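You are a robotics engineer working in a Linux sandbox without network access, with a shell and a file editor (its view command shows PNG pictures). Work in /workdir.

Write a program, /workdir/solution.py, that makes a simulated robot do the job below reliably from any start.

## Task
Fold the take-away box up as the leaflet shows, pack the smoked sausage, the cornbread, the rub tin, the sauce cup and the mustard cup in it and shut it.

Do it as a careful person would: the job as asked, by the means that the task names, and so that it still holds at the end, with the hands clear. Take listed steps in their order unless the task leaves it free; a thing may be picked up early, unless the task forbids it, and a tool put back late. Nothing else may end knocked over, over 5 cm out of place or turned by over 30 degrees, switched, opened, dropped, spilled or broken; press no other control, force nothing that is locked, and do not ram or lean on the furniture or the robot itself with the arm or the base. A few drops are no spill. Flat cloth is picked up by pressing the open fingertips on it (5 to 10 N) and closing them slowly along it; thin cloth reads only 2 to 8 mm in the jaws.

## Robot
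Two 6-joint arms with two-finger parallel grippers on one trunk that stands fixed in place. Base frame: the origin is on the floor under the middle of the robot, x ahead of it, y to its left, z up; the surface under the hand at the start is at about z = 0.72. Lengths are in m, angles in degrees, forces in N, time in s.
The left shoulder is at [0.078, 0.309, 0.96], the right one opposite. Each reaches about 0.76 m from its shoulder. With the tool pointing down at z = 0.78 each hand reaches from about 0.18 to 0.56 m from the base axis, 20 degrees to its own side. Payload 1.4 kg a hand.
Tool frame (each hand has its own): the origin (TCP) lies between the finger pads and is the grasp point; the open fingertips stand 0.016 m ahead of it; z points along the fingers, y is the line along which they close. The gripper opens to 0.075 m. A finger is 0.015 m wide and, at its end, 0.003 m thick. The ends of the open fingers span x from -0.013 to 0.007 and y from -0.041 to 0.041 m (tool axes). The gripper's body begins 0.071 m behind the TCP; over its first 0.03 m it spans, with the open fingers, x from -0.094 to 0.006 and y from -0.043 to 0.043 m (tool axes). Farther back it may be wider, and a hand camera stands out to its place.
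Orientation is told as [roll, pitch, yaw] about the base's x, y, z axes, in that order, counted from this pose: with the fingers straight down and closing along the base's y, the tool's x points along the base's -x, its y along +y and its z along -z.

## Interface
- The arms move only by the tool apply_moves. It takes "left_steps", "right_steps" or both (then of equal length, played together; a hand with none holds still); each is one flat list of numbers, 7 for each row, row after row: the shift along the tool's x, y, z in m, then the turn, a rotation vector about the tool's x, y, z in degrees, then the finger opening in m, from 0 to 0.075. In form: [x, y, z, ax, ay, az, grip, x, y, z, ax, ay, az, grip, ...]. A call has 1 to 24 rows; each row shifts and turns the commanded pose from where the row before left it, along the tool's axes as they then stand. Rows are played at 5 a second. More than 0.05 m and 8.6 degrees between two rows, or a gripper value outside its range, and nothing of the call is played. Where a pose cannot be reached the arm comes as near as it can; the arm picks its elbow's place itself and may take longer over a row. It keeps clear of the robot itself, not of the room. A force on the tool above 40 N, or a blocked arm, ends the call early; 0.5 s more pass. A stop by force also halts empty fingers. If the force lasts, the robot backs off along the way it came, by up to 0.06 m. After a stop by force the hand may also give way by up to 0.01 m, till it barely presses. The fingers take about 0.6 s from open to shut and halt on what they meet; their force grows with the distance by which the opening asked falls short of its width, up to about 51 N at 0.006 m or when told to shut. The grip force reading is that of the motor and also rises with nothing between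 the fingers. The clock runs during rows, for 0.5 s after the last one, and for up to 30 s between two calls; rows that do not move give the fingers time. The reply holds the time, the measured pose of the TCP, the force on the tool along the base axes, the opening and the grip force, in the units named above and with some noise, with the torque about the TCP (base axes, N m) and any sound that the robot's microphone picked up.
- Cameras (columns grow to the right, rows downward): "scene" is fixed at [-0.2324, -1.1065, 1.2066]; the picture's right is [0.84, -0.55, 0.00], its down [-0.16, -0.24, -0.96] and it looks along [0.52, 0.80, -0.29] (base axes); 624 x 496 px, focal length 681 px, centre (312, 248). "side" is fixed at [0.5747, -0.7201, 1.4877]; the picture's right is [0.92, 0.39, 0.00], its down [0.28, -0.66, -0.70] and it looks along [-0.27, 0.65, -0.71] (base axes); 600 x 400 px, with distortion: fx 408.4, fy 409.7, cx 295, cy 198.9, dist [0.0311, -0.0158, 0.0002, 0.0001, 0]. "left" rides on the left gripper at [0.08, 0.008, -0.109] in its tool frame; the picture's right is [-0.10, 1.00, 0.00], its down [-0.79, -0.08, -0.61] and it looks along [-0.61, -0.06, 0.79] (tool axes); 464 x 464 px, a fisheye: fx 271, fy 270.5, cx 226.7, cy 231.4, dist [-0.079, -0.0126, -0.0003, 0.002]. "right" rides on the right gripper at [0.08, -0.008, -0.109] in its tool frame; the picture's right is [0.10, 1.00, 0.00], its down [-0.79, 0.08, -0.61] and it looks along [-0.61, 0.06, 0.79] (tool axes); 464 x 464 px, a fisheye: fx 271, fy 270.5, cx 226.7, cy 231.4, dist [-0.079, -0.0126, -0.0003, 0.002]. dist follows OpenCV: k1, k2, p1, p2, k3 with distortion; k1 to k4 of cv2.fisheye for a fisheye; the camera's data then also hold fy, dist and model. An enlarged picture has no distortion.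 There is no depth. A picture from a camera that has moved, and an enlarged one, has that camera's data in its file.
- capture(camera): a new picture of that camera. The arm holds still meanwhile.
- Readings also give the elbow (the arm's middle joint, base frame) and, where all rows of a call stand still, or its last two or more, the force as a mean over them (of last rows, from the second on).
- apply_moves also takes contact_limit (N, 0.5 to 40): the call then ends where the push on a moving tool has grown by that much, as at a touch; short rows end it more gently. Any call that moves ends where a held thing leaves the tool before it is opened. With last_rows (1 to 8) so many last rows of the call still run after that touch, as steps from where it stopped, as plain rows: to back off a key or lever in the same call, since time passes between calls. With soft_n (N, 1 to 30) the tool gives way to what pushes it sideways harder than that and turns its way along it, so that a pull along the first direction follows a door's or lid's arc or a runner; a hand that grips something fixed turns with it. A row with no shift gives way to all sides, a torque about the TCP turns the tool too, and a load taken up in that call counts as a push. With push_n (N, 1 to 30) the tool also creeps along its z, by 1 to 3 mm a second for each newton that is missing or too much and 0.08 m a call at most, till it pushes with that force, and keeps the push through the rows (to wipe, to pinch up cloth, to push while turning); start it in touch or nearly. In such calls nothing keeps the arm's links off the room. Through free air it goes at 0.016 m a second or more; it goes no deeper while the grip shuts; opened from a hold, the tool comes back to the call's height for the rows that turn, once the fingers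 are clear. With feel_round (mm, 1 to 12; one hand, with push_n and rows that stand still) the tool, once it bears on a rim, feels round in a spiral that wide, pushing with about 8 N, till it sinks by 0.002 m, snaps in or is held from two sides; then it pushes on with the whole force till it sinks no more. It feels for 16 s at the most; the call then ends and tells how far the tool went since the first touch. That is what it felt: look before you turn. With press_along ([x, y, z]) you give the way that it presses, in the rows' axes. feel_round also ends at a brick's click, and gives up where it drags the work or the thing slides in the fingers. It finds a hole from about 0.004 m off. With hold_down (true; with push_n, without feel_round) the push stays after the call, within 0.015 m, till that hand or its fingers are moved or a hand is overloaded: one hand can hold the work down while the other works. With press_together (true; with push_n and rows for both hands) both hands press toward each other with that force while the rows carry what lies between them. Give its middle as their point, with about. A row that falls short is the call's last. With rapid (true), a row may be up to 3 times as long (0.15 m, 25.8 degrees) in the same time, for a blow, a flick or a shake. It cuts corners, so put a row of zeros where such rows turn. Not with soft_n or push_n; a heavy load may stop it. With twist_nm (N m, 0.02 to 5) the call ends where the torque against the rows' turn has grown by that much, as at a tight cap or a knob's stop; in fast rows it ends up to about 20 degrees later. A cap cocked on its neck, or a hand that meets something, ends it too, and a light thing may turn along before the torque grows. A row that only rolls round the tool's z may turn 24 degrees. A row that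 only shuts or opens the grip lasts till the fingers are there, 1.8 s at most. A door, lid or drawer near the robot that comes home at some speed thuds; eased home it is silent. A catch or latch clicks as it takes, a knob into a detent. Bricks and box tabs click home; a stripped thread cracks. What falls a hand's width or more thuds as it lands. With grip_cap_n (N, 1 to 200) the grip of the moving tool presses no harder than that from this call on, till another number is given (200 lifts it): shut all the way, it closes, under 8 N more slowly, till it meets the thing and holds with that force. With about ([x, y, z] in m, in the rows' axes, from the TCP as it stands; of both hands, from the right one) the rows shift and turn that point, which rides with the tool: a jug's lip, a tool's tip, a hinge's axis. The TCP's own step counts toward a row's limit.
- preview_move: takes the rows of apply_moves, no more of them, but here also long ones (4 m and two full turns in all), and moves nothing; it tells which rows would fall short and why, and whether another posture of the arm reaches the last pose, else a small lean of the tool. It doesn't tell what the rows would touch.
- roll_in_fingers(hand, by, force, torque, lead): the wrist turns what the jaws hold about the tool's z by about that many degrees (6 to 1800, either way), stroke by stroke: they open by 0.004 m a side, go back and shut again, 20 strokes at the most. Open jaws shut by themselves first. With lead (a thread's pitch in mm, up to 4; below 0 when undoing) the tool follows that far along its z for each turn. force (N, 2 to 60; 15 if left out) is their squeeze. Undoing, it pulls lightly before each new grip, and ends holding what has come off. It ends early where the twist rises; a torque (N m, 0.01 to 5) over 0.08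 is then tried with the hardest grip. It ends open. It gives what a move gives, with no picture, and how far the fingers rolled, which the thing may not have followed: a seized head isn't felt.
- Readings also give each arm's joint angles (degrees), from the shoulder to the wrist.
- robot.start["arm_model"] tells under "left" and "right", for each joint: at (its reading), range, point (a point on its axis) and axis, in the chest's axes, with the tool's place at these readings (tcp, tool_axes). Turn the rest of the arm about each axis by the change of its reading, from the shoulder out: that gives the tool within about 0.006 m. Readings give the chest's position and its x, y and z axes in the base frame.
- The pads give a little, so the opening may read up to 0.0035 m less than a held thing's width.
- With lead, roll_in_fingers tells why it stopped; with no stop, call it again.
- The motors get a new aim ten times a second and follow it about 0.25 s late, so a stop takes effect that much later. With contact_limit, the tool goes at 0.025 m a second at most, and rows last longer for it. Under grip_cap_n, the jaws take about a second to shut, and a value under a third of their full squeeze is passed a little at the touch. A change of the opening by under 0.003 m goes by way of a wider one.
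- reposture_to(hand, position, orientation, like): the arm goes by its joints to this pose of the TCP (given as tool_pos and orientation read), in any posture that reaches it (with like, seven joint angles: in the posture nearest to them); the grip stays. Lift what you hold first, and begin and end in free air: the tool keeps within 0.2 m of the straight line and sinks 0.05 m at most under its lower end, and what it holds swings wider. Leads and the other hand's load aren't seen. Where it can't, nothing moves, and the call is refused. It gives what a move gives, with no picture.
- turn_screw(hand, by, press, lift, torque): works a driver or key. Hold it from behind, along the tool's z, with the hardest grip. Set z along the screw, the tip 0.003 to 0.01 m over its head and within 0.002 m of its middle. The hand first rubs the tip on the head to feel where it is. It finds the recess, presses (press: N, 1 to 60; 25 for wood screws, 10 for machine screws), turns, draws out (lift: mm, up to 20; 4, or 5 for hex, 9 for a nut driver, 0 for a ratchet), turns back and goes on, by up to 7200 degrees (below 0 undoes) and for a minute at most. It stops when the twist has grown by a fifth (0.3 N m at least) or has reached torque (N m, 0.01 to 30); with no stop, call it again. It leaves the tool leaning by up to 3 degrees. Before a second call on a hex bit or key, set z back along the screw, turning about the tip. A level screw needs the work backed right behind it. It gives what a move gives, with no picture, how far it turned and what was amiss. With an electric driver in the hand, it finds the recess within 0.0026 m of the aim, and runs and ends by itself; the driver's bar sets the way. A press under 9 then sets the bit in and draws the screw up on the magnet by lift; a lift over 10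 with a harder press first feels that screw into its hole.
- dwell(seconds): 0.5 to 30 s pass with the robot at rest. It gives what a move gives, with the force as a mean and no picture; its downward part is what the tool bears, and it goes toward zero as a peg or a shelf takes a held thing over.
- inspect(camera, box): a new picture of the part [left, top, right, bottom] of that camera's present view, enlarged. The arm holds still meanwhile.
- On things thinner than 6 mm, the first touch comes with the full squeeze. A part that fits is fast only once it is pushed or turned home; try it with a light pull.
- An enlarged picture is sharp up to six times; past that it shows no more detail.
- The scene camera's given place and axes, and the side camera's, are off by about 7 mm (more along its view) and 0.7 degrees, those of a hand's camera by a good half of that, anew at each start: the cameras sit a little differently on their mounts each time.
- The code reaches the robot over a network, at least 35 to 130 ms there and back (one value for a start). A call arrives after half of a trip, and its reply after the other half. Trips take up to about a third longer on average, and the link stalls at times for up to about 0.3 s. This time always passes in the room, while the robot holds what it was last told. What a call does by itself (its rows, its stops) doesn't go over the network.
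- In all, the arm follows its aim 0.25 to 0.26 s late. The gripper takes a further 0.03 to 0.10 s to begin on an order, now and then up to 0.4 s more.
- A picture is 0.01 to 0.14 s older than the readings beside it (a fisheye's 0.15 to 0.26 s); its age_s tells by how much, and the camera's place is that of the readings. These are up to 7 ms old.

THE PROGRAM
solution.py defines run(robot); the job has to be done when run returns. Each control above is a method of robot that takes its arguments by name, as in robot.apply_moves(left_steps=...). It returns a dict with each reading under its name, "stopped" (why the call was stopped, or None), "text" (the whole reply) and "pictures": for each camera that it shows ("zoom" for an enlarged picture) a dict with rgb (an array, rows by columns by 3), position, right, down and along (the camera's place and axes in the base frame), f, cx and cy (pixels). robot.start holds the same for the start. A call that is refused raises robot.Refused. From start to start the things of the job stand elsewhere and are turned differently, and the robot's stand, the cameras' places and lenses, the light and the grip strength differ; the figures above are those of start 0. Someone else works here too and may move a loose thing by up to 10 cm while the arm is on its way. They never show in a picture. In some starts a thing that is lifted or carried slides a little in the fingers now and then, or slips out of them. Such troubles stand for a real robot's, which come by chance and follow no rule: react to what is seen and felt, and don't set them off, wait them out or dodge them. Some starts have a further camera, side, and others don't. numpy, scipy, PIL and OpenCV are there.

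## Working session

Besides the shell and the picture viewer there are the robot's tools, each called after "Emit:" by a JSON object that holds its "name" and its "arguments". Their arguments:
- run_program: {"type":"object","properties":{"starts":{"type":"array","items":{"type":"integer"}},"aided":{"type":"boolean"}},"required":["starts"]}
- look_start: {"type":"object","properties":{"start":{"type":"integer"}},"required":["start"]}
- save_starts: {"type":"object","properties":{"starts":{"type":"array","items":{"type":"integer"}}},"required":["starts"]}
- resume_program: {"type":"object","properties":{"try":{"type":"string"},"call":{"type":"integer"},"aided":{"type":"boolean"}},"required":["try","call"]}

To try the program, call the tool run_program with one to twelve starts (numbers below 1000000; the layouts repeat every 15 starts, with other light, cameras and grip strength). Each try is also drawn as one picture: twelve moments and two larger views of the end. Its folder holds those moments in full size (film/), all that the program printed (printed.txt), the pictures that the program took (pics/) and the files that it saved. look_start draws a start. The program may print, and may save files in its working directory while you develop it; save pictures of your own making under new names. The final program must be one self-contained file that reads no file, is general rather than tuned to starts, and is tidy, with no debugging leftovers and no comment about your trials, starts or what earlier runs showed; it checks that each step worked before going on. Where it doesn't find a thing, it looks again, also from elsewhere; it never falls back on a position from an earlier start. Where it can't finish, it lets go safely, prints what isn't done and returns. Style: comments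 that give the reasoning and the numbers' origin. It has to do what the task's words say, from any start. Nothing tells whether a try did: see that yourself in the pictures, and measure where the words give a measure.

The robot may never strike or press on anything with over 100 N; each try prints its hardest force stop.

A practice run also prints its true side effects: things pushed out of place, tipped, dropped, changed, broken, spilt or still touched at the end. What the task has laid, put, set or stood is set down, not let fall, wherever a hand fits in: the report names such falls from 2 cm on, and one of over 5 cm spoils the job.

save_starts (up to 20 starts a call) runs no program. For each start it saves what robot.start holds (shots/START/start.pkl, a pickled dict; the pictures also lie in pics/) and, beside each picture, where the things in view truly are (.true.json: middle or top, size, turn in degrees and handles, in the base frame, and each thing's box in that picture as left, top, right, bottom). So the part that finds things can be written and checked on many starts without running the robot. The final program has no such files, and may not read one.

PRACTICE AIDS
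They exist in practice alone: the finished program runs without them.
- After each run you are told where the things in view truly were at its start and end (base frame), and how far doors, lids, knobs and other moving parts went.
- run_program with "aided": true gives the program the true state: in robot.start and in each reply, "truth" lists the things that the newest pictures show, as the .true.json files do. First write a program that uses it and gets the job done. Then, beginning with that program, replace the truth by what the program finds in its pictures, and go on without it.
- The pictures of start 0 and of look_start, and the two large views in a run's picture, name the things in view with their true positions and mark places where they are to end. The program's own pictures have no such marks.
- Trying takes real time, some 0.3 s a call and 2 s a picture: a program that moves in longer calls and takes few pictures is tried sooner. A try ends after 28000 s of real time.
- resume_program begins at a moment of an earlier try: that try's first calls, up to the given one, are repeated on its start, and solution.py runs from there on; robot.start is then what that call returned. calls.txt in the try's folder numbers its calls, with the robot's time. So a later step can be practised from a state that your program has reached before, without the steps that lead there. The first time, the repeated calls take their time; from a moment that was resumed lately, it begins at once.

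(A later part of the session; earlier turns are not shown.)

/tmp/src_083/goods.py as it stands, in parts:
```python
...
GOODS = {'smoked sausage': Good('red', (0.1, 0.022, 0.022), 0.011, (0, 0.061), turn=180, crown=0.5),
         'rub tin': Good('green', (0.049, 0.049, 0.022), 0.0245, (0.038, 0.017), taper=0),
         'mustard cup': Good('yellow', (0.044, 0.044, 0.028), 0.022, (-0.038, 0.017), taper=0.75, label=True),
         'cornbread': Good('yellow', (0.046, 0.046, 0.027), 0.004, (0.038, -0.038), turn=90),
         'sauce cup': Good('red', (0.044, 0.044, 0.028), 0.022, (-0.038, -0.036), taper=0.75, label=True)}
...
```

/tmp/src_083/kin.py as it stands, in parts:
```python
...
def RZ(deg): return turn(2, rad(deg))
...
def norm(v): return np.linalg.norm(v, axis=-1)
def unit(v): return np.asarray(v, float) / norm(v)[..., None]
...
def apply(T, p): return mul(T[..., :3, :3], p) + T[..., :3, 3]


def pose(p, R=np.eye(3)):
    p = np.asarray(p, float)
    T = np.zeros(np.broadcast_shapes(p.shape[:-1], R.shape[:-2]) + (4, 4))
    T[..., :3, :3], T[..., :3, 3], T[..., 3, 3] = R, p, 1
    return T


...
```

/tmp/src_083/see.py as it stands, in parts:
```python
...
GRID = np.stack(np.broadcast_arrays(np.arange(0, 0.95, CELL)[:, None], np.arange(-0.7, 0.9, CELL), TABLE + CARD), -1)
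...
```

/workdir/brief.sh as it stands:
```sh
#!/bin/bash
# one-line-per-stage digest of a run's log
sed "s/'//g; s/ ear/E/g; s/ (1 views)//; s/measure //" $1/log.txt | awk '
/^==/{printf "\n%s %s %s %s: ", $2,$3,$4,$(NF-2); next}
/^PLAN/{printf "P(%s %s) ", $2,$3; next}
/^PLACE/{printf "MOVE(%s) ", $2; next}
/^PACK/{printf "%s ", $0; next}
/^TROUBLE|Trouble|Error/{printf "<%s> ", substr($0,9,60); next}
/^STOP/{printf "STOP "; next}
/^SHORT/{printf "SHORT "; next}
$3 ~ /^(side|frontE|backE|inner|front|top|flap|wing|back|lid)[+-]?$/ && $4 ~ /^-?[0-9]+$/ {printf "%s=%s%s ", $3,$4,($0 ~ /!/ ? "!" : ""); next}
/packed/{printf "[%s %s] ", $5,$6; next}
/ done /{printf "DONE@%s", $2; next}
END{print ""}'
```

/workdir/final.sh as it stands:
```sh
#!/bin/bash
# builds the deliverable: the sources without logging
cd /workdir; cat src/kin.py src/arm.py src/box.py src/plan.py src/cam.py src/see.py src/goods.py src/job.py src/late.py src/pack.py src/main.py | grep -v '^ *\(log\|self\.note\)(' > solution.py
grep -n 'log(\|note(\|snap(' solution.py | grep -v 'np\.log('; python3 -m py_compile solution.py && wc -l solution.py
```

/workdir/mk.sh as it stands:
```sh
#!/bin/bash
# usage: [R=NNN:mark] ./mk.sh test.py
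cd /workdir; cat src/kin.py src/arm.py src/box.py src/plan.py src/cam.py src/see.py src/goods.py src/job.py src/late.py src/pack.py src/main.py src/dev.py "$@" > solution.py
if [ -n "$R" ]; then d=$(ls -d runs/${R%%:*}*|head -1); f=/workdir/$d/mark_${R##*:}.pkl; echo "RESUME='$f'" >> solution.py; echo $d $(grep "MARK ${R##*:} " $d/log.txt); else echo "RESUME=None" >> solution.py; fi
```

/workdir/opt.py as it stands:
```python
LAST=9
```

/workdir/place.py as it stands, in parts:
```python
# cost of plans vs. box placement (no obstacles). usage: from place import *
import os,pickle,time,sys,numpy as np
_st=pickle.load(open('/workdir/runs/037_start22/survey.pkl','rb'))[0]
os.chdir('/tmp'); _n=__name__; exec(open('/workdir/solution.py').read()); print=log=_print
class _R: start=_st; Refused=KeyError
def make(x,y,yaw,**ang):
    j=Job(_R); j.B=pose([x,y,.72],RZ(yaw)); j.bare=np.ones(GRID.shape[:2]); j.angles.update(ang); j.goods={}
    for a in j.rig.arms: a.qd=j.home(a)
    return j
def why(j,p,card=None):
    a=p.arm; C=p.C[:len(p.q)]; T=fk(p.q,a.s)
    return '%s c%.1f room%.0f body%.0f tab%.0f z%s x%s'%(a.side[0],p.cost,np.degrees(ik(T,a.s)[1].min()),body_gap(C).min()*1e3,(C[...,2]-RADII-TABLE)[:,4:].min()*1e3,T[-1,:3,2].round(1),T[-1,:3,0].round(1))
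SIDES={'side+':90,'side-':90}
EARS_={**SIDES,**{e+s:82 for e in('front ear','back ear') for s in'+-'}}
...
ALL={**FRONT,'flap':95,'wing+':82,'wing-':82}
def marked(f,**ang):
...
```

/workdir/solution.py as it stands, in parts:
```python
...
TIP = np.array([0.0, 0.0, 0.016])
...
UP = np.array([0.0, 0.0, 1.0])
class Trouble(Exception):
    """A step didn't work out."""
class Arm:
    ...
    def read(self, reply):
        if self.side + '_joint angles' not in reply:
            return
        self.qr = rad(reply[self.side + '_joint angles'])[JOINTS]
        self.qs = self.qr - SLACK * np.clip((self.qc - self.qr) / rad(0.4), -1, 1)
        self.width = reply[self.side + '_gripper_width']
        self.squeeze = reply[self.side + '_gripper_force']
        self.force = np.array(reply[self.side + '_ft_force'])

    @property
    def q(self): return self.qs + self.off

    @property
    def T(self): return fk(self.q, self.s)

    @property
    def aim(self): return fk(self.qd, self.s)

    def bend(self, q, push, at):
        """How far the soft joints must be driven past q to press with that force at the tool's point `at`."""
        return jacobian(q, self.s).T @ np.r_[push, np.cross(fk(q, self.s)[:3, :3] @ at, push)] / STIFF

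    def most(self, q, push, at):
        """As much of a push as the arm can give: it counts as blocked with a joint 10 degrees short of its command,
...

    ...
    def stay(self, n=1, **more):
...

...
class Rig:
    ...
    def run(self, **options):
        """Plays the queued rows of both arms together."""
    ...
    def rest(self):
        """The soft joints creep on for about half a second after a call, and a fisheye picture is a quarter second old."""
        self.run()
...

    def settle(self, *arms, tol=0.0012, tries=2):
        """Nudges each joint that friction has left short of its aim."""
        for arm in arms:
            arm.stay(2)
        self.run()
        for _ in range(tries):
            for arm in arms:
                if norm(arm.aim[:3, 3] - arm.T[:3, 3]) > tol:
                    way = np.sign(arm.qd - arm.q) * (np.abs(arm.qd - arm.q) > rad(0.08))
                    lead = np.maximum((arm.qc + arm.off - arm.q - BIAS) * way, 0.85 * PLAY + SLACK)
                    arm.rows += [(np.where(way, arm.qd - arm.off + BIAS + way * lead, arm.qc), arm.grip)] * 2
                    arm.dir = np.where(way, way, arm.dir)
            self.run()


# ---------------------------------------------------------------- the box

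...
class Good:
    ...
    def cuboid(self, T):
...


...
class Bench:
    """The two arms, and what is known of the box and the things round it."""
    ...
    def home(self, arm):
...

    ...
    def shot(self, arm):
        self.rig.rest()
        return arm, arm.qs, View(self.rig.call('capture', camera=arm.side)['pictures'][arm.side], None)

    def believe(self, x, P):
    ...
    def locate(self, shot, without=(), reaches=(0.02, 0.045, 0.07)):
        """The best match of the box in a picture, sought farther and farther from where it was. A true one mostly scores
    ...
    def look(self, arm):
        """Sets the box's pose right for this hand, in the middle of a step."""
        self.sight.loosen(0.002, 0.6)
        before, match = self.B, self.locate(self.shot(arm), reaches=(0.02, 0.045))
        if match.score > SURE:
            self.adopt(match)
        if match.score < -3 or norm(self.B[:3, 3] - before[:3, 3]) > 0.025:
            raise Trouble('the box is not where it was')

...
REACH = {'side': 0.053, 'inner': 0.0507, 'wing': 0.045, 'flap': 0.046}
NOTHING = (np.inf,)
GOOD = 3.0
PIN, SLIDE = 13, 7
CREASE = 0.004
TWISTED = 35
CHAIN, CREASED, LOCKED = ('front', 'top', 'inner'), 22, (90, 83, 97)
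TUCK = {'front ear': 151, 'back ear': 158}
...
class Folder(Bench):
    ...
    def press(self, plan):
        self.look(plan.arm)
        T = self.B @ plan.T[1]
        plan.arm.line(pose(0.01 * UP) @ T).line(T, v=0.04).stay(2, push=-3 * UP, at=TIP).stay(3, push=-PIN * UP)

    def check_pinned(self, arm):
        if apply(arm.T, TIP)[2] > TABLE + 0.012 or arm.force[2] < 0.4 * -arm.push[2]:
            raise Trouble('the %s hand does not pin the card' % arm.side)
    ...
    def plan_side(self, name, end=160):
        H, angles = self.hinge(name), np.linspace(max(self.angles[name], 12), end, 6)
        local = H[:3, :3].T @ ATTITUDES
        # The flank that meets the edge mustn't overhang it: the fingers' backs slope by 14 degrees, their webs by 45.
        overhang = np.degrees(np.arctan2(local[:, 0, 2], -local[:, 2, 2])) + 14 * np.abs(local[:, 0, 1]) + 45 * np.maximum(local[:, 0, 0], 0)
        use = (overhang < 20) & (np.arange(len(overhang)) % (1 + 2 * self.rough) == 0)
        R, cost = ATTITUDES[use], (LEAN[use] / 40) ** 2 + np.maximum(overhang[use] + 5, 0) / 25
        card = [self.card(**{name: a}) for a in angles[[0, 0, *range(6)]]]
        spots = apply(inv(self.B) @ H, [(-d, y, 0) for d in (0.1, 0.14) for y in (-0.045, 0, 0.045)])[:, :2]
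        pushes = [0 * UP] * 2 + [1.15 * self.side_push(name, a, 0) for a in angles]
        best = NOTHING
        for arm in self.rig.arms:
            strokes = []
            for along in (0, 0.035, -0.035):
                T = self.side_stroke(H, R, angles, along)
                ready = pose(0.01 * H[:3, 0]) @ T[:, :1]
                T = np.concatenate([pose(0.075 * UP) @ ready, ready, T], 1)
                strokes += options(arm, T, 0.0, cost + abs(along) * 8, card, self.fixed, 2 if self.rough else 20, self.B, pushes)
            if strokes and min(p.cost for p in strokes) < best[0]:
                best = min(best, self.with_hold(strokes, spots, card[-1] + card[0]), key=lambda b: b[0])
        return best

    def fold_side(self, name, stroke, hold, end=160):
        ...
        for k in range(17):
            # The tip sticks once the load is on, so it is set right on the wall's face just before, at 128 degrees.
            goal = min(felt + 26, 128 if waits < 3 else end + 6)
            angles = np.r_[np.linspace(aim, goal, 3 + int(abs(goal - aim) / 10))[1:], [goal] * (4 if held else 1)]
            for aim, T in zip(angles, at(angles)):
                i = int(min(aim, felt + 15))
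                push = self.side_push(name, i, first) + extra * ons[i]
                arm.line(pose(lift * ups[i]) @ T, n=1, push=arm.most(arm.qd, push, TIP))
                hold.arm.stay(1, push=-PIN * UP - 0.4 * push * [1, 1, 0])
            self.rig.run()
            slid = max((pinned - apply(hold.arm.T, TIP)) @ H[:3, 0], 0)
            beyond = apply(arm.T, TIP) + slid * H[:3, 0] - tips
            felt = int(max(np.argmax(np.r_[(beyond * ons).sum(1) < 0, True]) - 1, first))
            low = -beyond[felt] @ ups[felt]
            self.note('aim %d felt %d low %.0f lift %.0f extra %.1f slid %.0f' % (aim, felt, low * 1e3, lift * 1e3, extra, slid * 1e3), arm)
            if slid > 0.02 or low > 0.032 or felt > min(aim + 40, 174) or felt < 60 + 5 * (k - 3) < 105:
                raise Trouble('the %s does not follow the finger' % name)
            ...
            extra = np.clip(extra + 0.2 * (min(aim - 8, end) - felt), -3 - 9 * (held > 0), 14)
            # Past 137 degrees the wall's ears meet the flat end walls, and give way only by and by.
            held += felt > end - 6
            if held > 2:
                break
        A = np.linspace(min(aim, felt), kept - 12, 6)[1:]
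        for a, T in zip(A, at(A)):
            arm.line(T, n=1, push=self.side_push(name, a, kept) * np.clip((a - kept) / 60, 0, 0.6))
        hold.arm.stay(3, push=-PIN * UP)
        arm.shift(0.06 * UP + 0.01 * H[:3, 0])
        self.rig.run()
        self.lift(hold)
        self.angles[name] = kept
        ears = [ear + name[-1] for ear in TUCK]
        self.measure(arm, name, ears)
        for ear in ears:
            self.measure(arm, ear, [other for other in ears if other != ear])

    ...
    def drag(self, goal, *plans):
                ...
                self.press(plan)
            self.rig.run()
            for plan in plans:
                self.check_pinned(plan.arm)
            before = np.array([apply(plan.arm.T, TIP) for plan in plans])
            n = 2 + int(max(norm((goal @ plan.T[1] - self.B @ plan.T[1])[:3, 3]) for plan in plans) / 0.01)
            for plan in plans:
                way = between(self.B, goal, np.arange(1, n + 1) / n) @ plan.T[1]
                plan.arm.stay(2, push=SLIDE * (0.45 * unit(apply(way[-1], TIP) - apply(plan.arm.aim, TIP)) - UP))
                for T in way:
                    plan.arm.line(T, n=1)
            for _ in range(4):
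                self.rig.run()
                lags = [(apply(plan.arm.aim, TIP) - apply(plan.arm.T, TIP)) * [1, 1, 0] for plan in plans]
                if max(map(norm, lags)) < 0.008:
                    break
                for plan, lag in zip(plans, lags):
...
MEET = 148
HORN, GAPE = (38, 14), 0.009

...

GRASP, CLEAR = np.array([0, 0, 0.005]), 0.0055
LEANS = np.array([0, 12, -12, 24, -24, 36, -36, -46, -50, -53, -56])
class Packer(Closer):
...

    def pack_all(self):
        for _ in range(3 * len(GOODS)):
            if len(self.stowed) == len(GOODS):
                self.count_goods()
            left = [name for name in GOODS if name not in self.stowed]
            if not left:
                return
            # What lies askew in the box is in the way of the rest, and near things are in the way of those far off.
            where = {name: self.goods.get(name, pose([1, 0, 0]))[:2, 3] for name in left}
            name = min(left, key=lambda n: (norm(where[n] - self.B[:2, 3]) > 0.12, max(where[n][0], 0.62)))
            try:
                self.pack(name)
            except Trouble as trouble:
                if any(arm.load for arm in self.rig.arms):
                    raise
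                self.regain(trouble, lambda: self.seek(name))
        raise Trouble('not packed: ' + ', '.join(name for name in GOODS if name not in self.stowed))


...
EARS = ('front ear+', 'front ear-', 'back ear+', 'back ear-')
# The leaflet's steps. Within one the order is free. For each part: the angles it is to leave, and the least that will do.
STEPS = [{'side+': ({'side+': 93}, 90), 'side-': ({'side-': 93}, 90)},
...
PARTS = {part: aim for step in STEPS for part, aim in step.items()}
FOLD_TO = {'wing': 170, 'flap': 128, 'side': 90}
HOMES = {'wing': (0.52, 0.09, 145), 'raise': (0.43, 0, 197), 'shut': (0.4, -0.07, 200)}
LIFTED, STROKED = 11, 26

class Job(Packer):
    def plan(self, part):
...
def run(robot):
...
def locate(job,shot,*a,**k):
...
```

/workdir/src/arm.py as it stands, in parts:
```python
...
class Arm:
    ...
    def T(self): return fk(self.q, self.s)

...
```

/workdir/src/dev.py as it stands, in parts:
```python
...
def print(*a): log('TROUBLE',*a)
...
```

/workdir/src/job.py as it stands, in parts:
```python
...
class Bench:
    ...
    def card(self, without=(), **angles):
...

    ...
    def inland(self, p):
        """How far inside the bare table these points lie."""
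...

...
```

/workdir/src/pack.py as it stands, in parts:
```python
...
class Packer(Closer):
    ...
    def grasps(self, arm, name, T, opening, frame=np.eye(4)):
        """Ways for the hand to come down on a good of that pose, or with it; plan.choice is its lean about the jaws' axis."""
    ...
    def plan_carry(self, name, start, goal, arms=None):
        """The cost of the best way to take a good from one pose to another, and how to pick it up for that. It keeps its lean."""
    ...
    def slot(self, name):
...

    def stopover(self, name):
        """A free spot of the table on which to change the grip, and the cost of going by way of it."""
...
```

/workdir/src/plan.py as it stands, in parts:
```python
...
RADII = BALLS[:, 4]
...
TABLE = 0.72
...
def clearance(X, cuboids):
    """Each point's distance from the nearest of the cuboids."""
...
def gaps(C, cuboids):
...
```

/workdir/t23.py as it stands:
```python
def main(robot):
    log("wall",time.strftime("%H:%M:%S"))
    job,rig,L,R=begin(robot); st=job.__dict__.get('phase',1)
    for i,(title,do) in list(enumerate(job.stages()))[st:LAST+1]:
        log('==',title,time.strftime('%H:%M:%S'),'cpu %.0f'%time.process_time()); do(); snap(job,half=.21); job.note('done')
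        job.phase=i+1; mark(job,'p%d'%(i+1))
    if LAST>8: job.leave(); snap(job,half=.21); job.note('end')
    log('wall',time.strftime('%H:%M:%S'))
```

```bash
cd /workdir; for s in 26 28 32 27; do echo "--- $s"; ./brief.sh runs/084_start$s | cut -c1-900; done; tail -22 runs/084_start28/log.txt | cut -c1-200; grep -A30 '== packing' runs/084_start26/log.txt | cut -c1-160
```

```text
--- 26

folding the sides 16:00:58: P(side+ inf) MOVE(2.0) P(side+ 2.8) STOP <Trying again: a move was stopped: stopped in row 4 (left han> side+=0 P(side+ 3.9) MOVE(1.6) P(side+ 1.9) side+=17 side+=28 P(side+ 0.9) side+=92 frontE+=-39 backE+=-39 P(side- 170.1) MOVE(1.5) P(side- 1.3) side-=20 side-=32 P(side- 1.4) side-=92 frontE-=-40 backE-=-40 DONE@t384
folding theEs in 16:11:21: P(frontE+ inf) MOVE(0.5) P(frontE+ 0.3) frontE+=49 P(frontE+ 0.3) frontE+=85 P(backE- 1.1) backE-=53 P(backE- 0.3) backE-=87 P(backE+ 1.1) backE+=50 P(backE+ 0.7) backE+=88 P(frontE- 1.7) frontE-=32 P(frontE- 0.3) frontE-=63 P(frontE- 0.2) frontE-=81 frontE+=84 frontE-=82 backE+=88 backE-=87 DONE@t787
lifting the inner 16:21:44: P(edge 3.4) MOVE(3.4) inner=13! DONE@t837
locking the front 16:22:50: P(front 1.5) front=49 top=12 P(front 1.5) DONE@t940
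creasing the flap 16:25:23: P(flap 0.5) flap=22! flap=36! flap=71! DONE@t998
creasing the wings 16:26:51: P(wing+ 169.2) MOVE(0.4) P(wing- 0.2) wing-=21! STOP <Trying again: a move was stopped: stopped in row 9 (left han> wing-=16! P(wing- 0.3) wing-=38 wing-=74! wing-=100 P(wing+ 0.8) wing+=7 wing+=18 wing+=38 wing+=63! wing+=97 DONE@t1330
raising the back 16:33:52: P(raise 58.2) MOVE(2.3) P(raise 1.1) back=33! DONE@t1425
packing the goods 16:36:20: P(shut 1.1) PACK smoked sausage 0.4 inf [sausage True] PACK rub tin 1.7 inf [tin True] PACK cornbread 49.2 51.4 <Trying again: no way is found to carry the cornbread> PACK cornbread 48.3 50.5 <Trying again: no way is found to carry the cornbread> PACK cornbread 48.4 50.5 <Trying again: no way is found to carry the cornbread> PACK cornbread 48.3 50.5 <Trying again: no way is found to carry the cornbread> PACK cornbread 48.3 50.5 <Trying again: no way is found to carry the cornbread> PACK cornbread 48.3 50.5 <Trying again: no way is found to carry the cornbread> PACK cornbread 48.3 50.5 <Trying again: no way is found to carry the cornbread> PACK cornbread 48.3 50.5 <Trying again: no way is found to carry the cornbread> PACK cornbread 48.3 50.5 <Trying again: no way is found to carry the cornbread> PACK cornbread 48.3 50.5 <Trying again: no way is found to carry 
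--- 28

folding the sides 16:00:59: P(side+ 68.3) MOVE(12.2) STOP <Trying again: a move was stopped: stopped in row 9 (right ha> P(side+ 68.7) MOVE(12.0) STOP <Trying again: a move was stopped: stopped in row 9 (right ha> P(side+ 68.2) MOVE(10.6) STOP <Trying again: a move was stopped: stopped in row 10 (right h> P(side+ 68.6) MOVE(10.7) STOP <e Trouble(a move was stopped:  + reply[stopped][:90])> <h>.Trouble: a move was stopped: stopped in row 9 (right hand> 
--- 32

folding the sides 16:00:51: P(side+ 2.6) STOP <Trying again: a move was stopped: stopped in row 4 (right ha> side+=0 P(side+ 3.5) MOVE(1.2) P(side+ 1.3) side+=19 side+=31 P(side+ 0.9) side+=92 frontE+=-40 backE+=-40 P(side- 1.8) side-=12 side-=25 side-=36 P(side- 1.1) side-=93 frontE-=-40 backE-=-41 DONE@t322
folding theEs in 16:09:44: P(frontE+ 0.4) frontE+=53 P(frontE+ 0.2) frontE+=81 P(backE- 0.5) backE-=52 P(frontE+ 0.2) frontE+=82 P(backE- 0.5) backE-=89 P(frontE+ 0.2) frontE+=89 P(backE+ 1.3) backE+=49 P(backE+ 1.3) backE+=94 P(frontE- inf) MOVE(0.5) P(frontE- 0.4) frontE-=50 P(frontE- 0.3) frontE-=85 frontE+=90 frontE-=91 backE+=96 backE-=88 DONE@t689
lifting the inner 16:18:48: P(edge 3.3) MOVE(2.2) inner=10! DONE@t731
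locking the front 16:19:51: P(front 1.6) front=47 top=15 P(front 1.5) DONE@t819
creasing the flap 16:22:11: P(flap 0.3) flap=24! flap=38 flap=75 DONE@t875
creasing the wings 16:23:26: P(wing- 11.3) MOVE(0.5) P(wing+ 0.5) wing+=0 wing+=23 wing+=38 wing+=73 wing+=98 P(wing- 1.0) wing-=19 wing-=13 wing-=27 wing-=44 wing-=72 wing-=97 DONE@t1192
raising the back 16:30:27: P(raise 117.0) MOVE(1.3) P(raise 1.2) back=31 DONE@t1267
packing the goods 16:32:37: P(shut 1.0) PACK smoked sausage 0.6 inf [sausage True] PACK cornbread 1.3 inf [True [] PACK sauce cup 2.4 inf [cup True] PACK rub tin 18.5 4.7 [tin False] PACK rub tin 0.4 inf [tin True] PACK mustard cup 2.6 inf [cup True] DONE@t1505
shutting the lid 16:37:27: P(shut 1.0) DONE@t1579
--- 27

folding the sides 16:00:56: P(side+ 1.4) side+=16 side+=31 P(side+ 1.2) side+=90 frontE+=-35 backE+=-31 P(side- 19.0) MOVE(1.0) P(side- 0.7) side-=12 side-=13 side-=13 P(side- 0.8) side-=13 side-=12 P(side- 0.8) side-=13 frontE-=0 backE-=-0 P(side- 0.8) side-=13 frontE-=0 backE-=0 P(side+ 0.8) <Trying again: the left hand does not pin the card> side+=89 P(side+ 0.6) side+=92 frontE+=-40 backE+=-34 P(side- 1.0) side-=94 frontE-=-41 backE-=-41 DONE@t479
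folding theEs in 16:12:28: P(frontE- 0.1) frontE-=49 P(frontE- 0.2) frontE-=84 P(backE+ 1.0) backE+=54 P(backE+ 0.3) backE+=63 P(backE+ 0.4) backE+=85 P(backE+ 0.2) backE+=94 P(backE- 3.0) MOVE(0.9) P(backE- 0.7) backE-=52 P(backE- 0.7) backE-=87 P(frontE+ 0.9) frontE+=53 P(frontE+ 0.2) frontE+=88 frontE+=86 frontE-=82 backE+=96 backE-=85 P(backE- 0.5) backE-=91 DONE@t886
lifting the inner 16:23:17: P(edge 2.0) inner=10 DONE@t924
locking the front 16:24:21: P(front 1.5) front=47 top=14! P(front 1.4) DONE@t1050
creasing the flap 16:27:23: P(flap 0.4) flap=14 flap=33 flap=74 DONE@t1126
creasing the wings 16:28:53: P(wing- 9.8) MOVE(0.4) P(wing+ 0.4) SHORT wing+=21 wing+=35 wing+=71 wing+=99 P(wing- 1.0) wing-=16 wing-=36 wing-=65 wing-=98 DONE@t1366
raising the back 16:34:21: P(raise 117.8) MOVE(1.3) P(raise 1.2) back=32! DONE@t1445
packing the goods 16:36:31: P(shut 1.0) PACK smoked sausage 1.1 inf [sausage True] PACK rub tin 1.3 inf STOP <Trying again: a move was stopped: stopped in row 5 (right ha> <Trying again: the rub tin has slipped> PACK rub tin 1.2 inf [tin True] PACK mustard cup 2.9 inf [cup True] PACK cornbread 0.3 inf [True [] PACK sauce cup 4.1 inf [cup True] DONE@t1661
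shutting the lid 16:40:50: P(shut 1.0) DONE@t1736
STOP stopped in row 10 (right hand): the arm was blocked (hand on something outside); the comma [('right', array([-0.4,  7.4,  4. ,  7.5, -6. ,  0.5]))]
TROUBLE Trying again: a move was stopped: stopped in row 10 (right hand): the arm was blocked (hand on something outside); the comma
55 t178 measure floor 0 (1 views) |  
PLAN side+ 68.6 ['l']
PLACE 10.7 [0.309 0.282] -136.0
STOP stopped in row 9 (right hand): the arm was blocked (hand on something outside); the comman [('right', array([-0.7,  7.7,  3.7,  7.6, -5.8,  0.8]))]
in fold_up
    part, plans = self.choose(parts, self.ahead(i - (parts == ['edge'] and 'front' in step)))
                  ~~~~~~~~~~~^^^^^^^^^^^^^^^^^^^^^^^^^^^^^^^^^^^^^^^^^^^^^^^^^^^^^^^^^^^^^^^^
  File "solution.py", line 2369, in choose
    self.move_box(better[1])
    ~~~~~~~~~~~~~^^^^^^^^^^^
  File "solution.py", line 2354, in move_box
    self.drag(*leg)
    ~~~~~~~~~^^^^^^
  File "solution.py", line 1542, in drag
    self.rig.run()
    ~~~~~~~~~~~~^^
  File "solution.py", line 256, in run
    raise Trouble('a move was stopped: ' + reply['stopped'][:90])
<run_path>.Trouble: a move was stopped: stopped in row 9 (right hand): the arm was blocked (hand on something outside); the comman

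== packing the goods 16:36:20 cpu 303
PLAN shut 1.1 ['l', 'r']
PACK smoked sausage 0.4 inf
697 t1440 touch l -169,471,15/-177,522,14 e -0,-1,5 F 0,-0,12 w52 g0 | back=31 
701 t1447 gripped smoked sausage l -172,488,22/-175,509,22 e -1,1,2 F 0,-0,-1 w22 g15 |  
710 t1463 down l 2,47,14/2,69,14 e -1,-3,5 F -1,1,4 w22 g14 | backE-=88 
713 t1467 packed smoked sausage True [ 1. 59.  2.] |  
PACK rub tin 1.7 inf
719 t1478 gripped rub tin r 188,-254,18/148,-227,18 e 2,1,2 F 0,0,3 w48 g15 |  
728 t1492 down r 63,10,15/22,34,16 e 2,1,5 F 0,0,2 w48 g15 |  
731 t1495 packed rub tin True [40. 19.  2.] |  
PACK cornbread 49.2 51.4
TROUBLE Trying again: no way is found to carry the cornbread
PACK cornbread 48.3 50.5
TROUBLE Trying again: no way is found to carry the cornbread
PACK cornbread 48.4 50.5
TROUBLE Trying again: no way is found to carry the cornbread
PACK cornbread 48.3 50.5
TROUBLE Trying again: no way is found to carry the cornbread
PACK cornbread 48.3 50.5
TROUBLE Trying again: no way is found to carry the cornbread
PACK cornbread 48.3 50.5
TROUBLE Trying again: no way is found to carry the cornbread
PACK cornbread 48.3 50.5
TROUBLE Trying again: no way is found to carry the cornbread
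PACK cornbread 48.3 50.5
TROUBLE Trying again: no way is found to carry the cornbread
PACK cornbread 48.3 50.5
TROUBLE Trying again: no way is found to carry the cornbread
PACK cornbread 48.3 50.5
TROUBLE Trying again: no way is found to carry the cornbread
```

View /workdir/runs/084_start28/film.png

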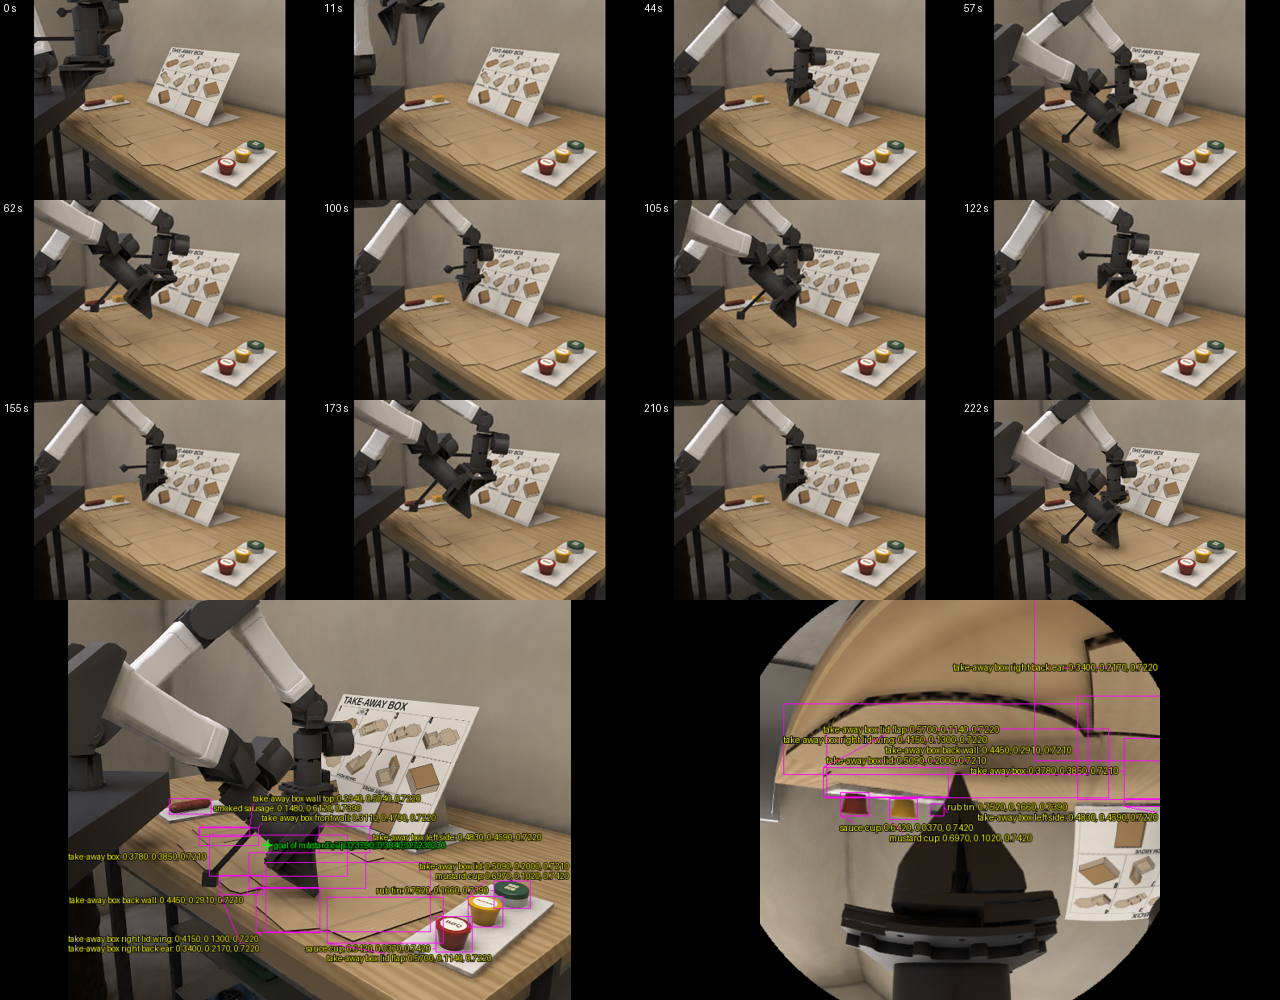

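```bash
cd /workdir; grep -A32 'PLAN side- 0.7' runs/084_start27/log.txt | cut -c1-140; cat > tmp/p28.py <<'E'
import sys; sys.path.insert(0,'/workdir')
from place import *
j=marked('/workdir/runs/084_start26/mark_p8.pkl'); n='cornbread'; a=j.rig.left
print(j.goods[n][:3,3],[(T[:3,3],h) for T,h in j.fixed])
for turn_ in (90,15):
    GOODS[n].turn=turn_
    for p in j.grasps(a,n,j.goods[n],.075)[:4]: print(turn_,p.choice,why(j,p),'fix%.0f'%(gaps(p.C,j.fixed[:1]).min()*1e3),gaps(p.C,j.fixed[:1]).argmin()%len(RADII))
E
python3 tmp/p28.py; sed -n 1,16p src/kin.py; sed -n 1,9p src/cam.py; sed -n 1,12p src/see.py; grep -n '^[A-Z_, ]* = ' src/see.py src/cam.py src/goods.py | cut -c1-150
```

```text
PLAN side- 0.7 ['l']
82 t168 closed l -90,-1,2/-155,-1,-1 e 1,-1,-1 F -1,-0,8 w65 g7 |  
83 t175 shut P26-26 lean0 l -90,-4,-3/-154,-4,-5 e 1,-3,-5 F -2,3,28 w65 g16 |  
84 t178 rolled l -89,-2,-1/-143,-2,28 e 4,-1,-3 F 2,-1,30 w62 g7 | side-=38 
89 t183 measure side- 12 (1 views) | side-=14 
93 t191 pinned d11 w64 l -98,13,28/-164,18,32 e -9,15,27 F -0,-1,0 w66 g0 |  
94 t193 rolled to 53 w58 l -83,6,15/-126,5,44 e 9,5,8 F -1,-3,1 w51 g0 |  
97 t197 measure side- 13 (1 views) |  
101 t205 pinned d11 w64 l -99,14,28/-163,18,33 e -9,16,28 F 1,-1,1 w65 g4 |  
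102 t207 rolled to 54 w58 l -83,5,15/-126,5,43 e 9,5,7 F -1,-3,-0 w51 g0 |  
105 t211 measure side- 13 (1 views) |  
PLAN side- 0.8 ['l']
109 t220 pinned d11 w64 l -99,14,28/-163,18,32 e -9,16,28 F -0,0,1 w64 g0 |  
110 t223 rolled to 54 w58 l -86,6,16/-128,5,45 e 7,5,9 F -1,-2,0 w50 g0 |  
113 t227 measure side- 13 (1 views) |  
117 t234 pinned d11 w64 l -100,14,29/-163,19,33 e -10,16,28 F 1,-0,1 w63 g0 |  
118 t237 rolled to 54 w58 l -84,6,16/-125,6,44 e 9,6,8 F -1,-3,1 w50 g0 |  
121 t241 measure side- 12 (1 views) |  
PLAN side- 0.8 ['l', 'r']
132 t260 ready l -172,4,73 e -2,39,67 F 1,0,-1 w0 g46 r 64,75,3/11,22,3 e -2,4,0 F -2,0,20 w74 g0 |  
133 t263 aim 82 felt 95 low -75 lift 0 extra 0.0 slid 0 l -98,-10,114 e 17,25,76 F -2,3,0 w0 g46 |  
134 t265 aim 121 felt 108 low -62 lift -8 extra -3.0 slid 0 l -78,-16,99 e 11,19,66 F -1,2,0 w0 g45 |  
135 t266 aim 128 felt 112 low -57 lift -8 extra -2.0 slid 0 l -71,-22,94 e 13,13,62 F -2,2,-1 w0 g45 |  
136 t267 aim 128 felt 113 low -57 lift -8 extra -0.4 slid 0 l -70,-23,94 e 15,12,61 F -1,1,0 w0 g46 |  
137 t269 aim 128 felt 113 low -56 lift -8 extra 1.0 slid 0 l -69,-25,93 e 16,10,60 F -1,1,-0 w0 g45 |  
138 t270 aim 128 felt 116 low -56 lift -8 extra 2.4 slid 0 l -65,-30,91 e 20,5,58 F -1,1,-1 w0 g46 |  
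139 t271 aim 128 felt 117 low -55 lift -8 extra 3.2 slid 0 l -63,-34,90 e 21,1,57 F -1,1,1 w0 g45 |  
140 t272 aim 128 felt 118 low -55 lift -8 extra 3.8 slid 0 l -62,-35,90 e 23,0,57 F -1,1,0 w0 g46 |  
141 t274 aim 144 felt 130 low -44 lift -8 extra 4.2 slid 0 l -50,-48,72 e 25,-13,47 F -1,-1,1 w0 g45 |  
142 t275 aim 156 felt 136 low -32 lift -8 extra 5.4 slid 0 l -51,-54,57 e 19,-19,40 F -1,-1,2 w0 g45 |  
143 t277 aim 162 felt 142 low -22 lift -8 extra 7.8 slid 0 l -52,-65,45 e 16,-30,31 F -1,-1,1 w0 g44 |  
144 t278 aim 166 felt 148 low -15 lift -8 extra 10.2 slid 0 l -55,-70,36 e 13,-35,25 F -1,1,0 w0 g46 |  
145 t279 aim 166 felt 146 low -8 lift -8 extra 12.2 slid 0 l -61,-73,34 e 7,-38,22 F 0,-0,1 w0 g45 |  
[0.6059 0.5351 0.722 ] [(array([0.8521, 0.0433, 0.8265]), array([0.05 , 0.215, 0.145])), (array([ 0.49 , -0.27 ,  0.738]), array([0.052, 0.127, 0.018])), (array([0.52 , 0.525, 0.738]), array([0.052, 0.127, 0.018]))]
90 -46 l c1.7 room28 body334 tab22 z[ 0.3  0.7 -0.7] x[-0.3 -0.6 -0.7] fix251 28
90 -46 l c1.8 room28 body303 tab22 z[ 0.7 -0.3 -0.7] x[-0.6  0.3 -0.7] fix293 1
90 -36 l c1.9 room4 body357 tab25 z[ 0.2  0.5 -0.8] x[-0.3 -0.8 -0.6] fix257 17
90 -50 l c2.0 room35 body325 tab14 z[ 0.3  0.7 -0.6] x[-0.2 -0.6 -0.8] fix249 28
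15 -36 l c1.1 room31 body297 tab25 z[ 0.5  0.2 -0.8] x[-0.7 -0.3 -0.6] fix273 15
15 -36 l c1.1 room29 body314 tab25 z[ 0.5  0.4 -0.8] x[-0.6 -0.5 -0.6] fix266 17
15 -36 l c1.1 room22 body336 tab25 z[ 0.4  0.5 -0.8] x[-0.5 -0.6 -0.6] fix259 17
15 -36 l c1.2 room21 body302 tab25 z[ 0.6 -0.1 -0.8] x[-0.8  0.1 -0.6] fix274 21
import re

import cv2
import numpy as np
from scipy.linalg import block_diag
from scipy.ndimage import gaussian_filter1d as smooth
from scipy.spatial.transform import Rotation as Rot

rad = np.radians
DOWN = np.diag([-1.0, 1.0, -1.0])
LINKS = np.array([0.264, 0.25225, 0.074])
CRANK = 0.24018
WRIST = np.array([0.044, 0.0, 0.1663])
LIMITS = rad([[-148, -88, 2, -88, 2, -118], [173, 118, 175, 88, 178, 118]])




# ---------------------------------------------------------------- pictures

# The hand cameras' nominal mounts, and the silhouette of a finger as they see it (tool axes, y from the pad outward).
MOUNTS = {s: pose([0.08, -0.0077 * s, -0.1096], RZ(-5.58 * s) @ RY(-37.73) @ RZ(90)) for s in (1, -1)}
FINGER = np.array([[-.0381, 0, -.03], [-.0066, 0, .016], [.0066, 0, .016], [.0066, .0027, .016], [.007, .00716, -.0113], [.007, .02117, -.045]])




# ---------------------------------------------------------------- seeing the box

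CREASES = [name for name in PANELS if name != 'floor']


def lineage(name):
    """The creases between the floor and this panel."""
    return [] if name == 'floor' else lineage(PANELS[name][0]) + [name]


src/see.py:5:CREASES = [name for name in PANELS if name != 'floor']
src/see.py:28:MARK_PANEL, MARK_MIDDLE, MARK_SPAN, MARK_CREASE = outline()
src/see.py:29:MARK_MOVED = np.array([[crease in lineage(name) for crease in CREASES] for name in MARK_PANEL])
src/see.py:30:MARK_INDEX = np.array([list(PANELS).index(name) for name in MARK_PANEL])
src/see.py:52:        T = np.array(list(places.values()))[MARK_INDEX]
src/see.py:85:STEPS_ACROSS = np.arange(-90, 91)
src/see.py:98:    J = ((view.pix(marks.X[:, None] + 1e-5 * marks.motion) - uv[:, None]) * normal[:, None]).sum(-1) / 1e-5 / step[:, None]
src/see.py:130:    Z = np.random.default_rng(0).normal(size=(starts, len(root))) * np.linspace(0, 1.5, starts)[:, None] - np.linalg.solve(root, mean)
src/see.py:136:        Z = Z[np.argsort(-scores)[:keep]]
src/see.py:142:            H = np.eye(len(root)) + (A.T * weights[:, None]) @ A
src/see.py:143:            Z = np.linalg.solve(H, ((weights * target) @ A)[..., None])[..., 0]
src/see.py:177:CELL = 0.005
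src/see.py:178:GRID = np.stack(np.broadcast_arrays(np.arange(0, 0.95, CELL)[:, None], np.arange(-0.7, 0.9, CELL), TABLE + CARD), -1)
src/see.py:270:        T = relative(x0)
src/see.py:271:        J = slope(lambda x: offset(T, relative(x)), x0)
src/see.py:275:            J = slope(lambda x: offset(match.T, relative(x)), x)
src/see.py:276:            K = P @ J.T @ np.linalg.inv(J @ P @ J.T + noise)
src/cam.py:6:MOUNTS = {s: pose([0.08, -0.0077 * s, -0.1096], RZ(-5.58 * s) @ RY(-37.73) @ RZ(90)) for s in (1, -1)}
src/cam.py:7:FINGER = np.array([[-.0381, 0, -.03], [-.0066, 0, .016], [.0066, 0, .016], [.0066, .0027, .016], [.007, .00716, -.0113], [.007, .02117, -
src/cam.py:75:        X = middles[:, None, None] + o[:, None, None] * across[:, None, None] + np.linspace(-0.5, 0.5, 7)[:, None] * spans[:, None, None
src/cam.py:84:            T = moved(start, d)
src/cam.py:90:            H = information + J.T @ (w[:, None] * J)
src/goods.py:25:GOODS = {'smoked sausage': Good('red', (0.1, 0.022, 0.022), 0.011, (0, 0.061), turn=180, crown=0.5),
src/goods.py:30:BOARD = 0.728
```

```bash
cd /workdir; cat > tmp/p28.py <<'E'
import sys; sys.path.insert(0,'/workdir')
from place import *
j=marked('/workdir/runs/084_start26/mark_p8.pkl'); n='cornbread'; a=j.rig.left
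j.goods[n]=pose([.605,.501,.728],RZ(81)); j.goods['smoked sausage']=j.slot('smoked sausage')
print(j.B[:2,3],[(p.choice,round(p.cost,1)) for p in j.grasps(a,n,j.goods[n],.075)[:8]])
print([(p.choice,round(p.cost,1)) for p in j.grasps(a,n,j.slot(n),.058)[:12]])
print(j.plan_carry(n,j.goods[n],j.slot(n))[0]); s=j.stopover(n); print(s[0],s[1][:3,3])
spots=GRID[44:130:7, ::7].reshape(-1, 3); others=[GOODS[m].cuboid(T) for m, T in j.goods.items() if m != n]
spots = spots[(j.inland(spots) > 0.045) & (clearance(spots, j.card() + j.fixed + others) > 0.048)]
way = norm(spots - j.goods[n][:3, 3]) + norm(spots - j.B[:3, 3])
for k,sp in enumerate(spots[np.argsort(way)][:110:7]):
    T=pose([*sp[:2],TABLE],j.B[:3,:3]); print(k*7,sp[:2],'%.1f %.1f'%(j.plan_carry(n,j.goods[n],T)[0],j.plan_carry(n,T,j.slot(n))[0]))
E
python3 tmp/p28.py; sed -n 13,180p src/see.py | grep -v '^$' | grep -n '"""\|#\|def ' | cut -c1-170
```

```text
[0.499  0.0095] [(np.int64(-36), np.float64(1.1)), (np.int64(36), np.float64(1.3)), (np.int64(-46), np.float64(1.7)), (np.int64(-46), np.float64(2.0)), (np.int64(-50), np.float64(2.0)), (np.int64(-50), np.float64(2.1)), (np.int64(-53), np.float64(2.3)), (np.int64(-53), np.float64(2.8))]
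[(np.int64(-36), np.float64(36.6)), (np.int64(-50), np.float64(46.5)), (np.int64(-53), np.float64(46.7)), (np.int64(-46), np.float64(47.4)), (np.int64(-56), np.float64(54.2))]
37.86932605472304
39.985244422069975 [0.64  0.385 0.72 ]
0 [0.57 0.35] 2.9 40.0
7 [0.535 0.28 ] 56.6 112.0
14 [0.5  0.21] 53.4 82.8
21 [0.5   0.315] 47.7 88.9
28 [0.64 0.28] 64.1 77.9
35 [0.5  0.42] 2.2 37.9
42 [0.43  0.315] 2.7 38.2
49 [0.395 0.28 ] 2.3 25.1
56 [0.57 0.63] 3.6 48.8
63 [ 0.5  -0.14] 19.6 1.2
70 [ 0.64 -0.14] inf 20.9
77 [ 0.64  -0.175] inf 3.2
1:def outline():
2:    """Short pieces of the panels' edges: panel, middle, span (card to its left), and the crease it lies on, if any."""
17:def first_card(eye, X, places):
18:    """How far along the rays from the eye to the points X (at 1) they first meet a panel; 9 where none."""
29:    """The pieces of edge that show from the eye (box frame). Each is a rim lying on the table, a flat crease, or else any
30:    edge of a raised panel; `far` is the second line of a cut face that shows. Panels beyond the creases `without` are left out."""
31:    def __init__(self, eye, angles, without=()):
43:        # A crease is taken from its panel, or from the parent if the panel is out of sight behind it.
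48:        # A panel's edge that runs along another panel in the same plane is a slit or doesn't show.
50:        # The two creases of the front wall's top run together, and the slots and tabs blur the lines beside them.
61:        # How each mark moves, as the camera sees it, with the camera's shift and turn and with each crease's angle.
65:def evidence(view, marks):
66:    """For each mark and each step across it in the picture, the odds that the edge lies there (1 where the picture can't
67:    tell); and how many steps the mark moves with each of the unknowns."""
73:    # A step is half a pixel; for a flat crease, which is a faint dark line 5 mm wide, it is 0.4 mm.
80:    # Steps in paleness and in log brightness, in units of what the wood's grain makes of them.
89:    # Where marks fall on one another, as with a panel seen edge-on, the nearest stands for all.
97:    # An edge counts for less among many others, and one in four doesn't show at all.
99:def best_fit(odds, J, mean, covariance, starts):
100:    """The change of the unknowns that puts the marks on the likeliest places: (score, change, covariance, each mark's odds).
101:    Many guesses drawn from the prior are tried on blurred odds, and the best are refined on ever sharper ones."""
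120:    # Neighbouring marks are alike, so two count as one.
125:    """A view, posed in the box's frame, and the creases' angles, both fitted to the picture. prior is the covariance of the
126:    view's shift and turn, spreads the angles' standard deviations."""
127:    def __init__(self, view, T, prior, angles, spreads, without=(), starts=400):
```

```bash
cd /workdir; python3 - <<'E'
def sub(f,a,b):
    f='src/'+f+'.py'; s=open(f).read(); assert a in s,(f,a); open(f,'w').write(s.replace(a,b,1))
def above(f,a,c): sub(f,'\n'+a,'\n'+''.join('# '+l+'\n' for l in c.split('\n'))+a)
sub('arm',"    def bend(self, q, push, at):",'''    @property
    def astray(self):
        """Friction leaves a free hand a centimetre off at most; beyond that the robot's command is not the one reckoned here."""
        return not self.push.any() and norm(self.T[:3, 3] - self.aim[:3, 3]) > 0.022

    def bend(self, q, push, at):''')
sub('arm',"""                    arm.dir = np.where(way, way, arm.dir)
            self.run()
""","""                    arm.dir = np.where(way, way, arm.dir)
            self.run()
        if any(arm.astray for arm in arms):
            raise Trouble('a hand is not where it was sent')
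""")
sub('job',"""        self.rig.rest()
        return arm""","""        self.rig.rest()
        self.rig.adrift |= arm.astray
        return arm""")
sub('job',"""        if match.score < -3 or norm""","""        if arm.astray:
            raise Trouble('the %s hand is not where it was sent' % arm.side)
        if match.score < -3 or norm""")
sub('job',".stay(2, push=-3 * UP, at=TIP).stay(3, push=-PIN * UP)\n\n    def check",".stay(2, push=-3 * UP, at=TIP)\n        plan.arm.stay(3, push=plan.arm.most(plan.arm.qd, -PIN * UP, TIP))\n\n    def check")
sub('job',"plan.arm.stay(2, push=SLIDE * (0.45 * unit(apply(way[-1], TIP) - apply(plan.arm.aim, TIP)) - UP))",
 "push = SLIDE * (0.45 * unit(apply(way[-1], TIP) - apply(plan.arm.aim, TIP)) - UP)\n                plan.arm.stay(2, push=plan.arm.most(plan.arm.qd, push, TIP))")
sub('job',"hold.arm.stay(1, push=-PIN * UP - 0.4 * push * [1, 1, 0])","hold.arm.stay(1, push=hold.arm.most(hold.arm.qd, -PIN * UP - 0.4 * push * [1, 1, 0], TIP))")
sub('job',"        hold.arm.stay(3, push=-PIN * UP)\n","        hold.arm.stay(3, push=hold.arm.most(hold.arm.qd, -PIN * UP, TIP))\n")
sub('pack',"""        best = NOTHING
        for spot in spots[np.argsort(way)[:40]]:
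""","""        spots, best = spots[np.argsort(way)], NOTHING
        # Spots along the way come first; one farther off may serve to hand the thing over to the other arm.
        for spot in np.r_[spots[:40], spots[40:280:3]]:
            if best[0] < GOOD:
                break
""")
sub('pack',"""    def pack_all(self):
""","""    def pack_all(self):
        fails = dict.fromkeys(GOODS, 0)
""")
sub('pack',"key=lambda n: (norm(where[n] - self.B[:2, 3]) > 0.12, max","key=lambda n: (fails[n] // 2, norm(where[n] - self.B[:2, 3]) > 0.12, max")
sub('pack',"""                if any(arm.load""","""                fails[name] += 1
                if any(arm.load""")
sub('pack',"range(3 * len(GOODS))","range(4 * len(GOODS))")
s=open('src/kin.py').read()
open('src/kin.py','w').write('''"""Folds the take-away box, packs the five goods in it and shuts it.

The hand cameras find the box by fitting its edges and creases to their pictures, which also gives each crease's angle and
the error in the joints' readings. Every fold is planned among many hand postures, carried out, and measured; where it
has sprung back too far it is done again, and where no posture reaches it the box is slid to a better place. Card keeps
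only about 0.6 of a bend beyond its first 8 degrees, so a wall that is to stand square is held well past square. The
joints are soft, so a force is applied by commanding them beyond the pose that is wanted.

Lengths are in m, forces in N, and angles in degrees, except the joints' (radians).
"""
'''+s)
sub('kin',"\nrad = np.radians","\n\n# ---------------------------------------------------------------- kinematics\n\nrad = np.radians")
above('kin',"LINKS =","From the robot's arm model: lengths of upper arm, forearm and first wrist link, the forearm's crank (radians), the TCP\nas seen from the wrist, and the ranges of the six joints that move, less a margin.")
above('arm',"PLAY =","For each joint, measured on the arm by comparing command, reading and hand camera: how far it stops short of its\ncommand by friction, its backlash behind the encoder, its sag under the arm's weight, and its stiffness (N m / rad).")
above('arm',"TIP =","The fingertips' place in the tool's frame and the widest opening, from the robot's description.")
above('box',"CARD =","The sizes are measured from pictures of the flat blank.")
above('plan',"TABLE =","The table's height is given; the trunk is the shelf that bears the two arms' columns.")
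above('see',"CELL =","A map of the table top as far as the arms reach.")
above('goods',"BOARD =","The top of the boards, which are 8 mm thick.")
above('job',"SURE =","The score of a match that is trusted; see Bench.locate.")
above('job',"REACH =","From each crease to its panel's free edge.")
above('job',"NOTHING =","A plan comes with its cost first. Each clearance that is only just enough costs 1; under GOOD the box is left where it is.")
above('job',"PIN, SLIDE","The pushes that pin the card to the table, and that take it along without pinning it.")
above('job',"CREASE =","A side wall's crease resists with this many N m for each degree that it is bent past where it rests.")
above('job',"TWISTED =","An ear that keeps this angle can be pushed on with one finger.")
above('job',"CHAIN, CREASED","The front wall's three creases; the angle that the first keeps once it is broken; their angles with the tabs home.")
above('job',"TUCK =","How far an ear is bent so as to keep 86 or 90 degrees; the back wall closes only over ears that are square.")
above('late',"LID =","The lid's length.")
above('late',"MEET =","The sum of back wall's and lid's angles at which the flap's edge comes to the front wall's top.")
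above('late',"HORN, GAPE","The guiding hand's lean before and while it guides the flap, and its opening, a little under that wall's thickness.")
above('pack',"GRASP, CLEAR","The point of the tool that holds a good, and how far the fingertips stay above what it stands on.")
above('main',"FOLD_TO =","How far one hand folds a panel. Wings must keep more than square to pass inside the sides; the flap must keep less,\nso that it springs against the front wall.")
above('main',"HOMES =","Places of the box (x, y, yaw) that both arms reach well for these parts; a search for a place starts there.")
above('main',"LIFTED, STROKED","From the first angle on a finger gets under a panel's edge; from the second a side wall doesn't slip off a pushing finger.")
sub('main',"The leaflet's steps. Within one the order is free.","The leaflet's steps; flap and wings are creased while the lid lies on the table, which backs them, and go in as it shuts.\n# Within a step the order is free.")
E
./mk.sh t23.py opt.py; python3 tmp/p28.py | sed -n 3,4p; ./final.sh; python3 -c "
import ast,builtins,re
src=open('/workdir/solution.py').read(); ns={}; exec(src,ns)
import symtable
def walk(t):
    for s in t.get_symbols():
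        if s.is_global() and s.is_referenced() and s.get_name() not in ns and not hasattr(builtins,s.get_name()): print('undefined',s.get_name())
    for c in t.get_children(): walk(c)
walk(symtable.symtable(src,'s','exec'))
for n in re.findall(r'def (\w+)',src):
    if len(re.findall(r'\b'+n+r'\b',src))<2: print('unused',n)
"; cp solution.py /tmp/final_1.py
```

```text
37.86932605472304
4.190375159520655 [ 0.465 -0.14   0.72 ]
2526 solution.py
undefined z
undefined r
undefined f
undefined s
undefined crease
undefined ear
undefined step
undefined part
undefined aim
```

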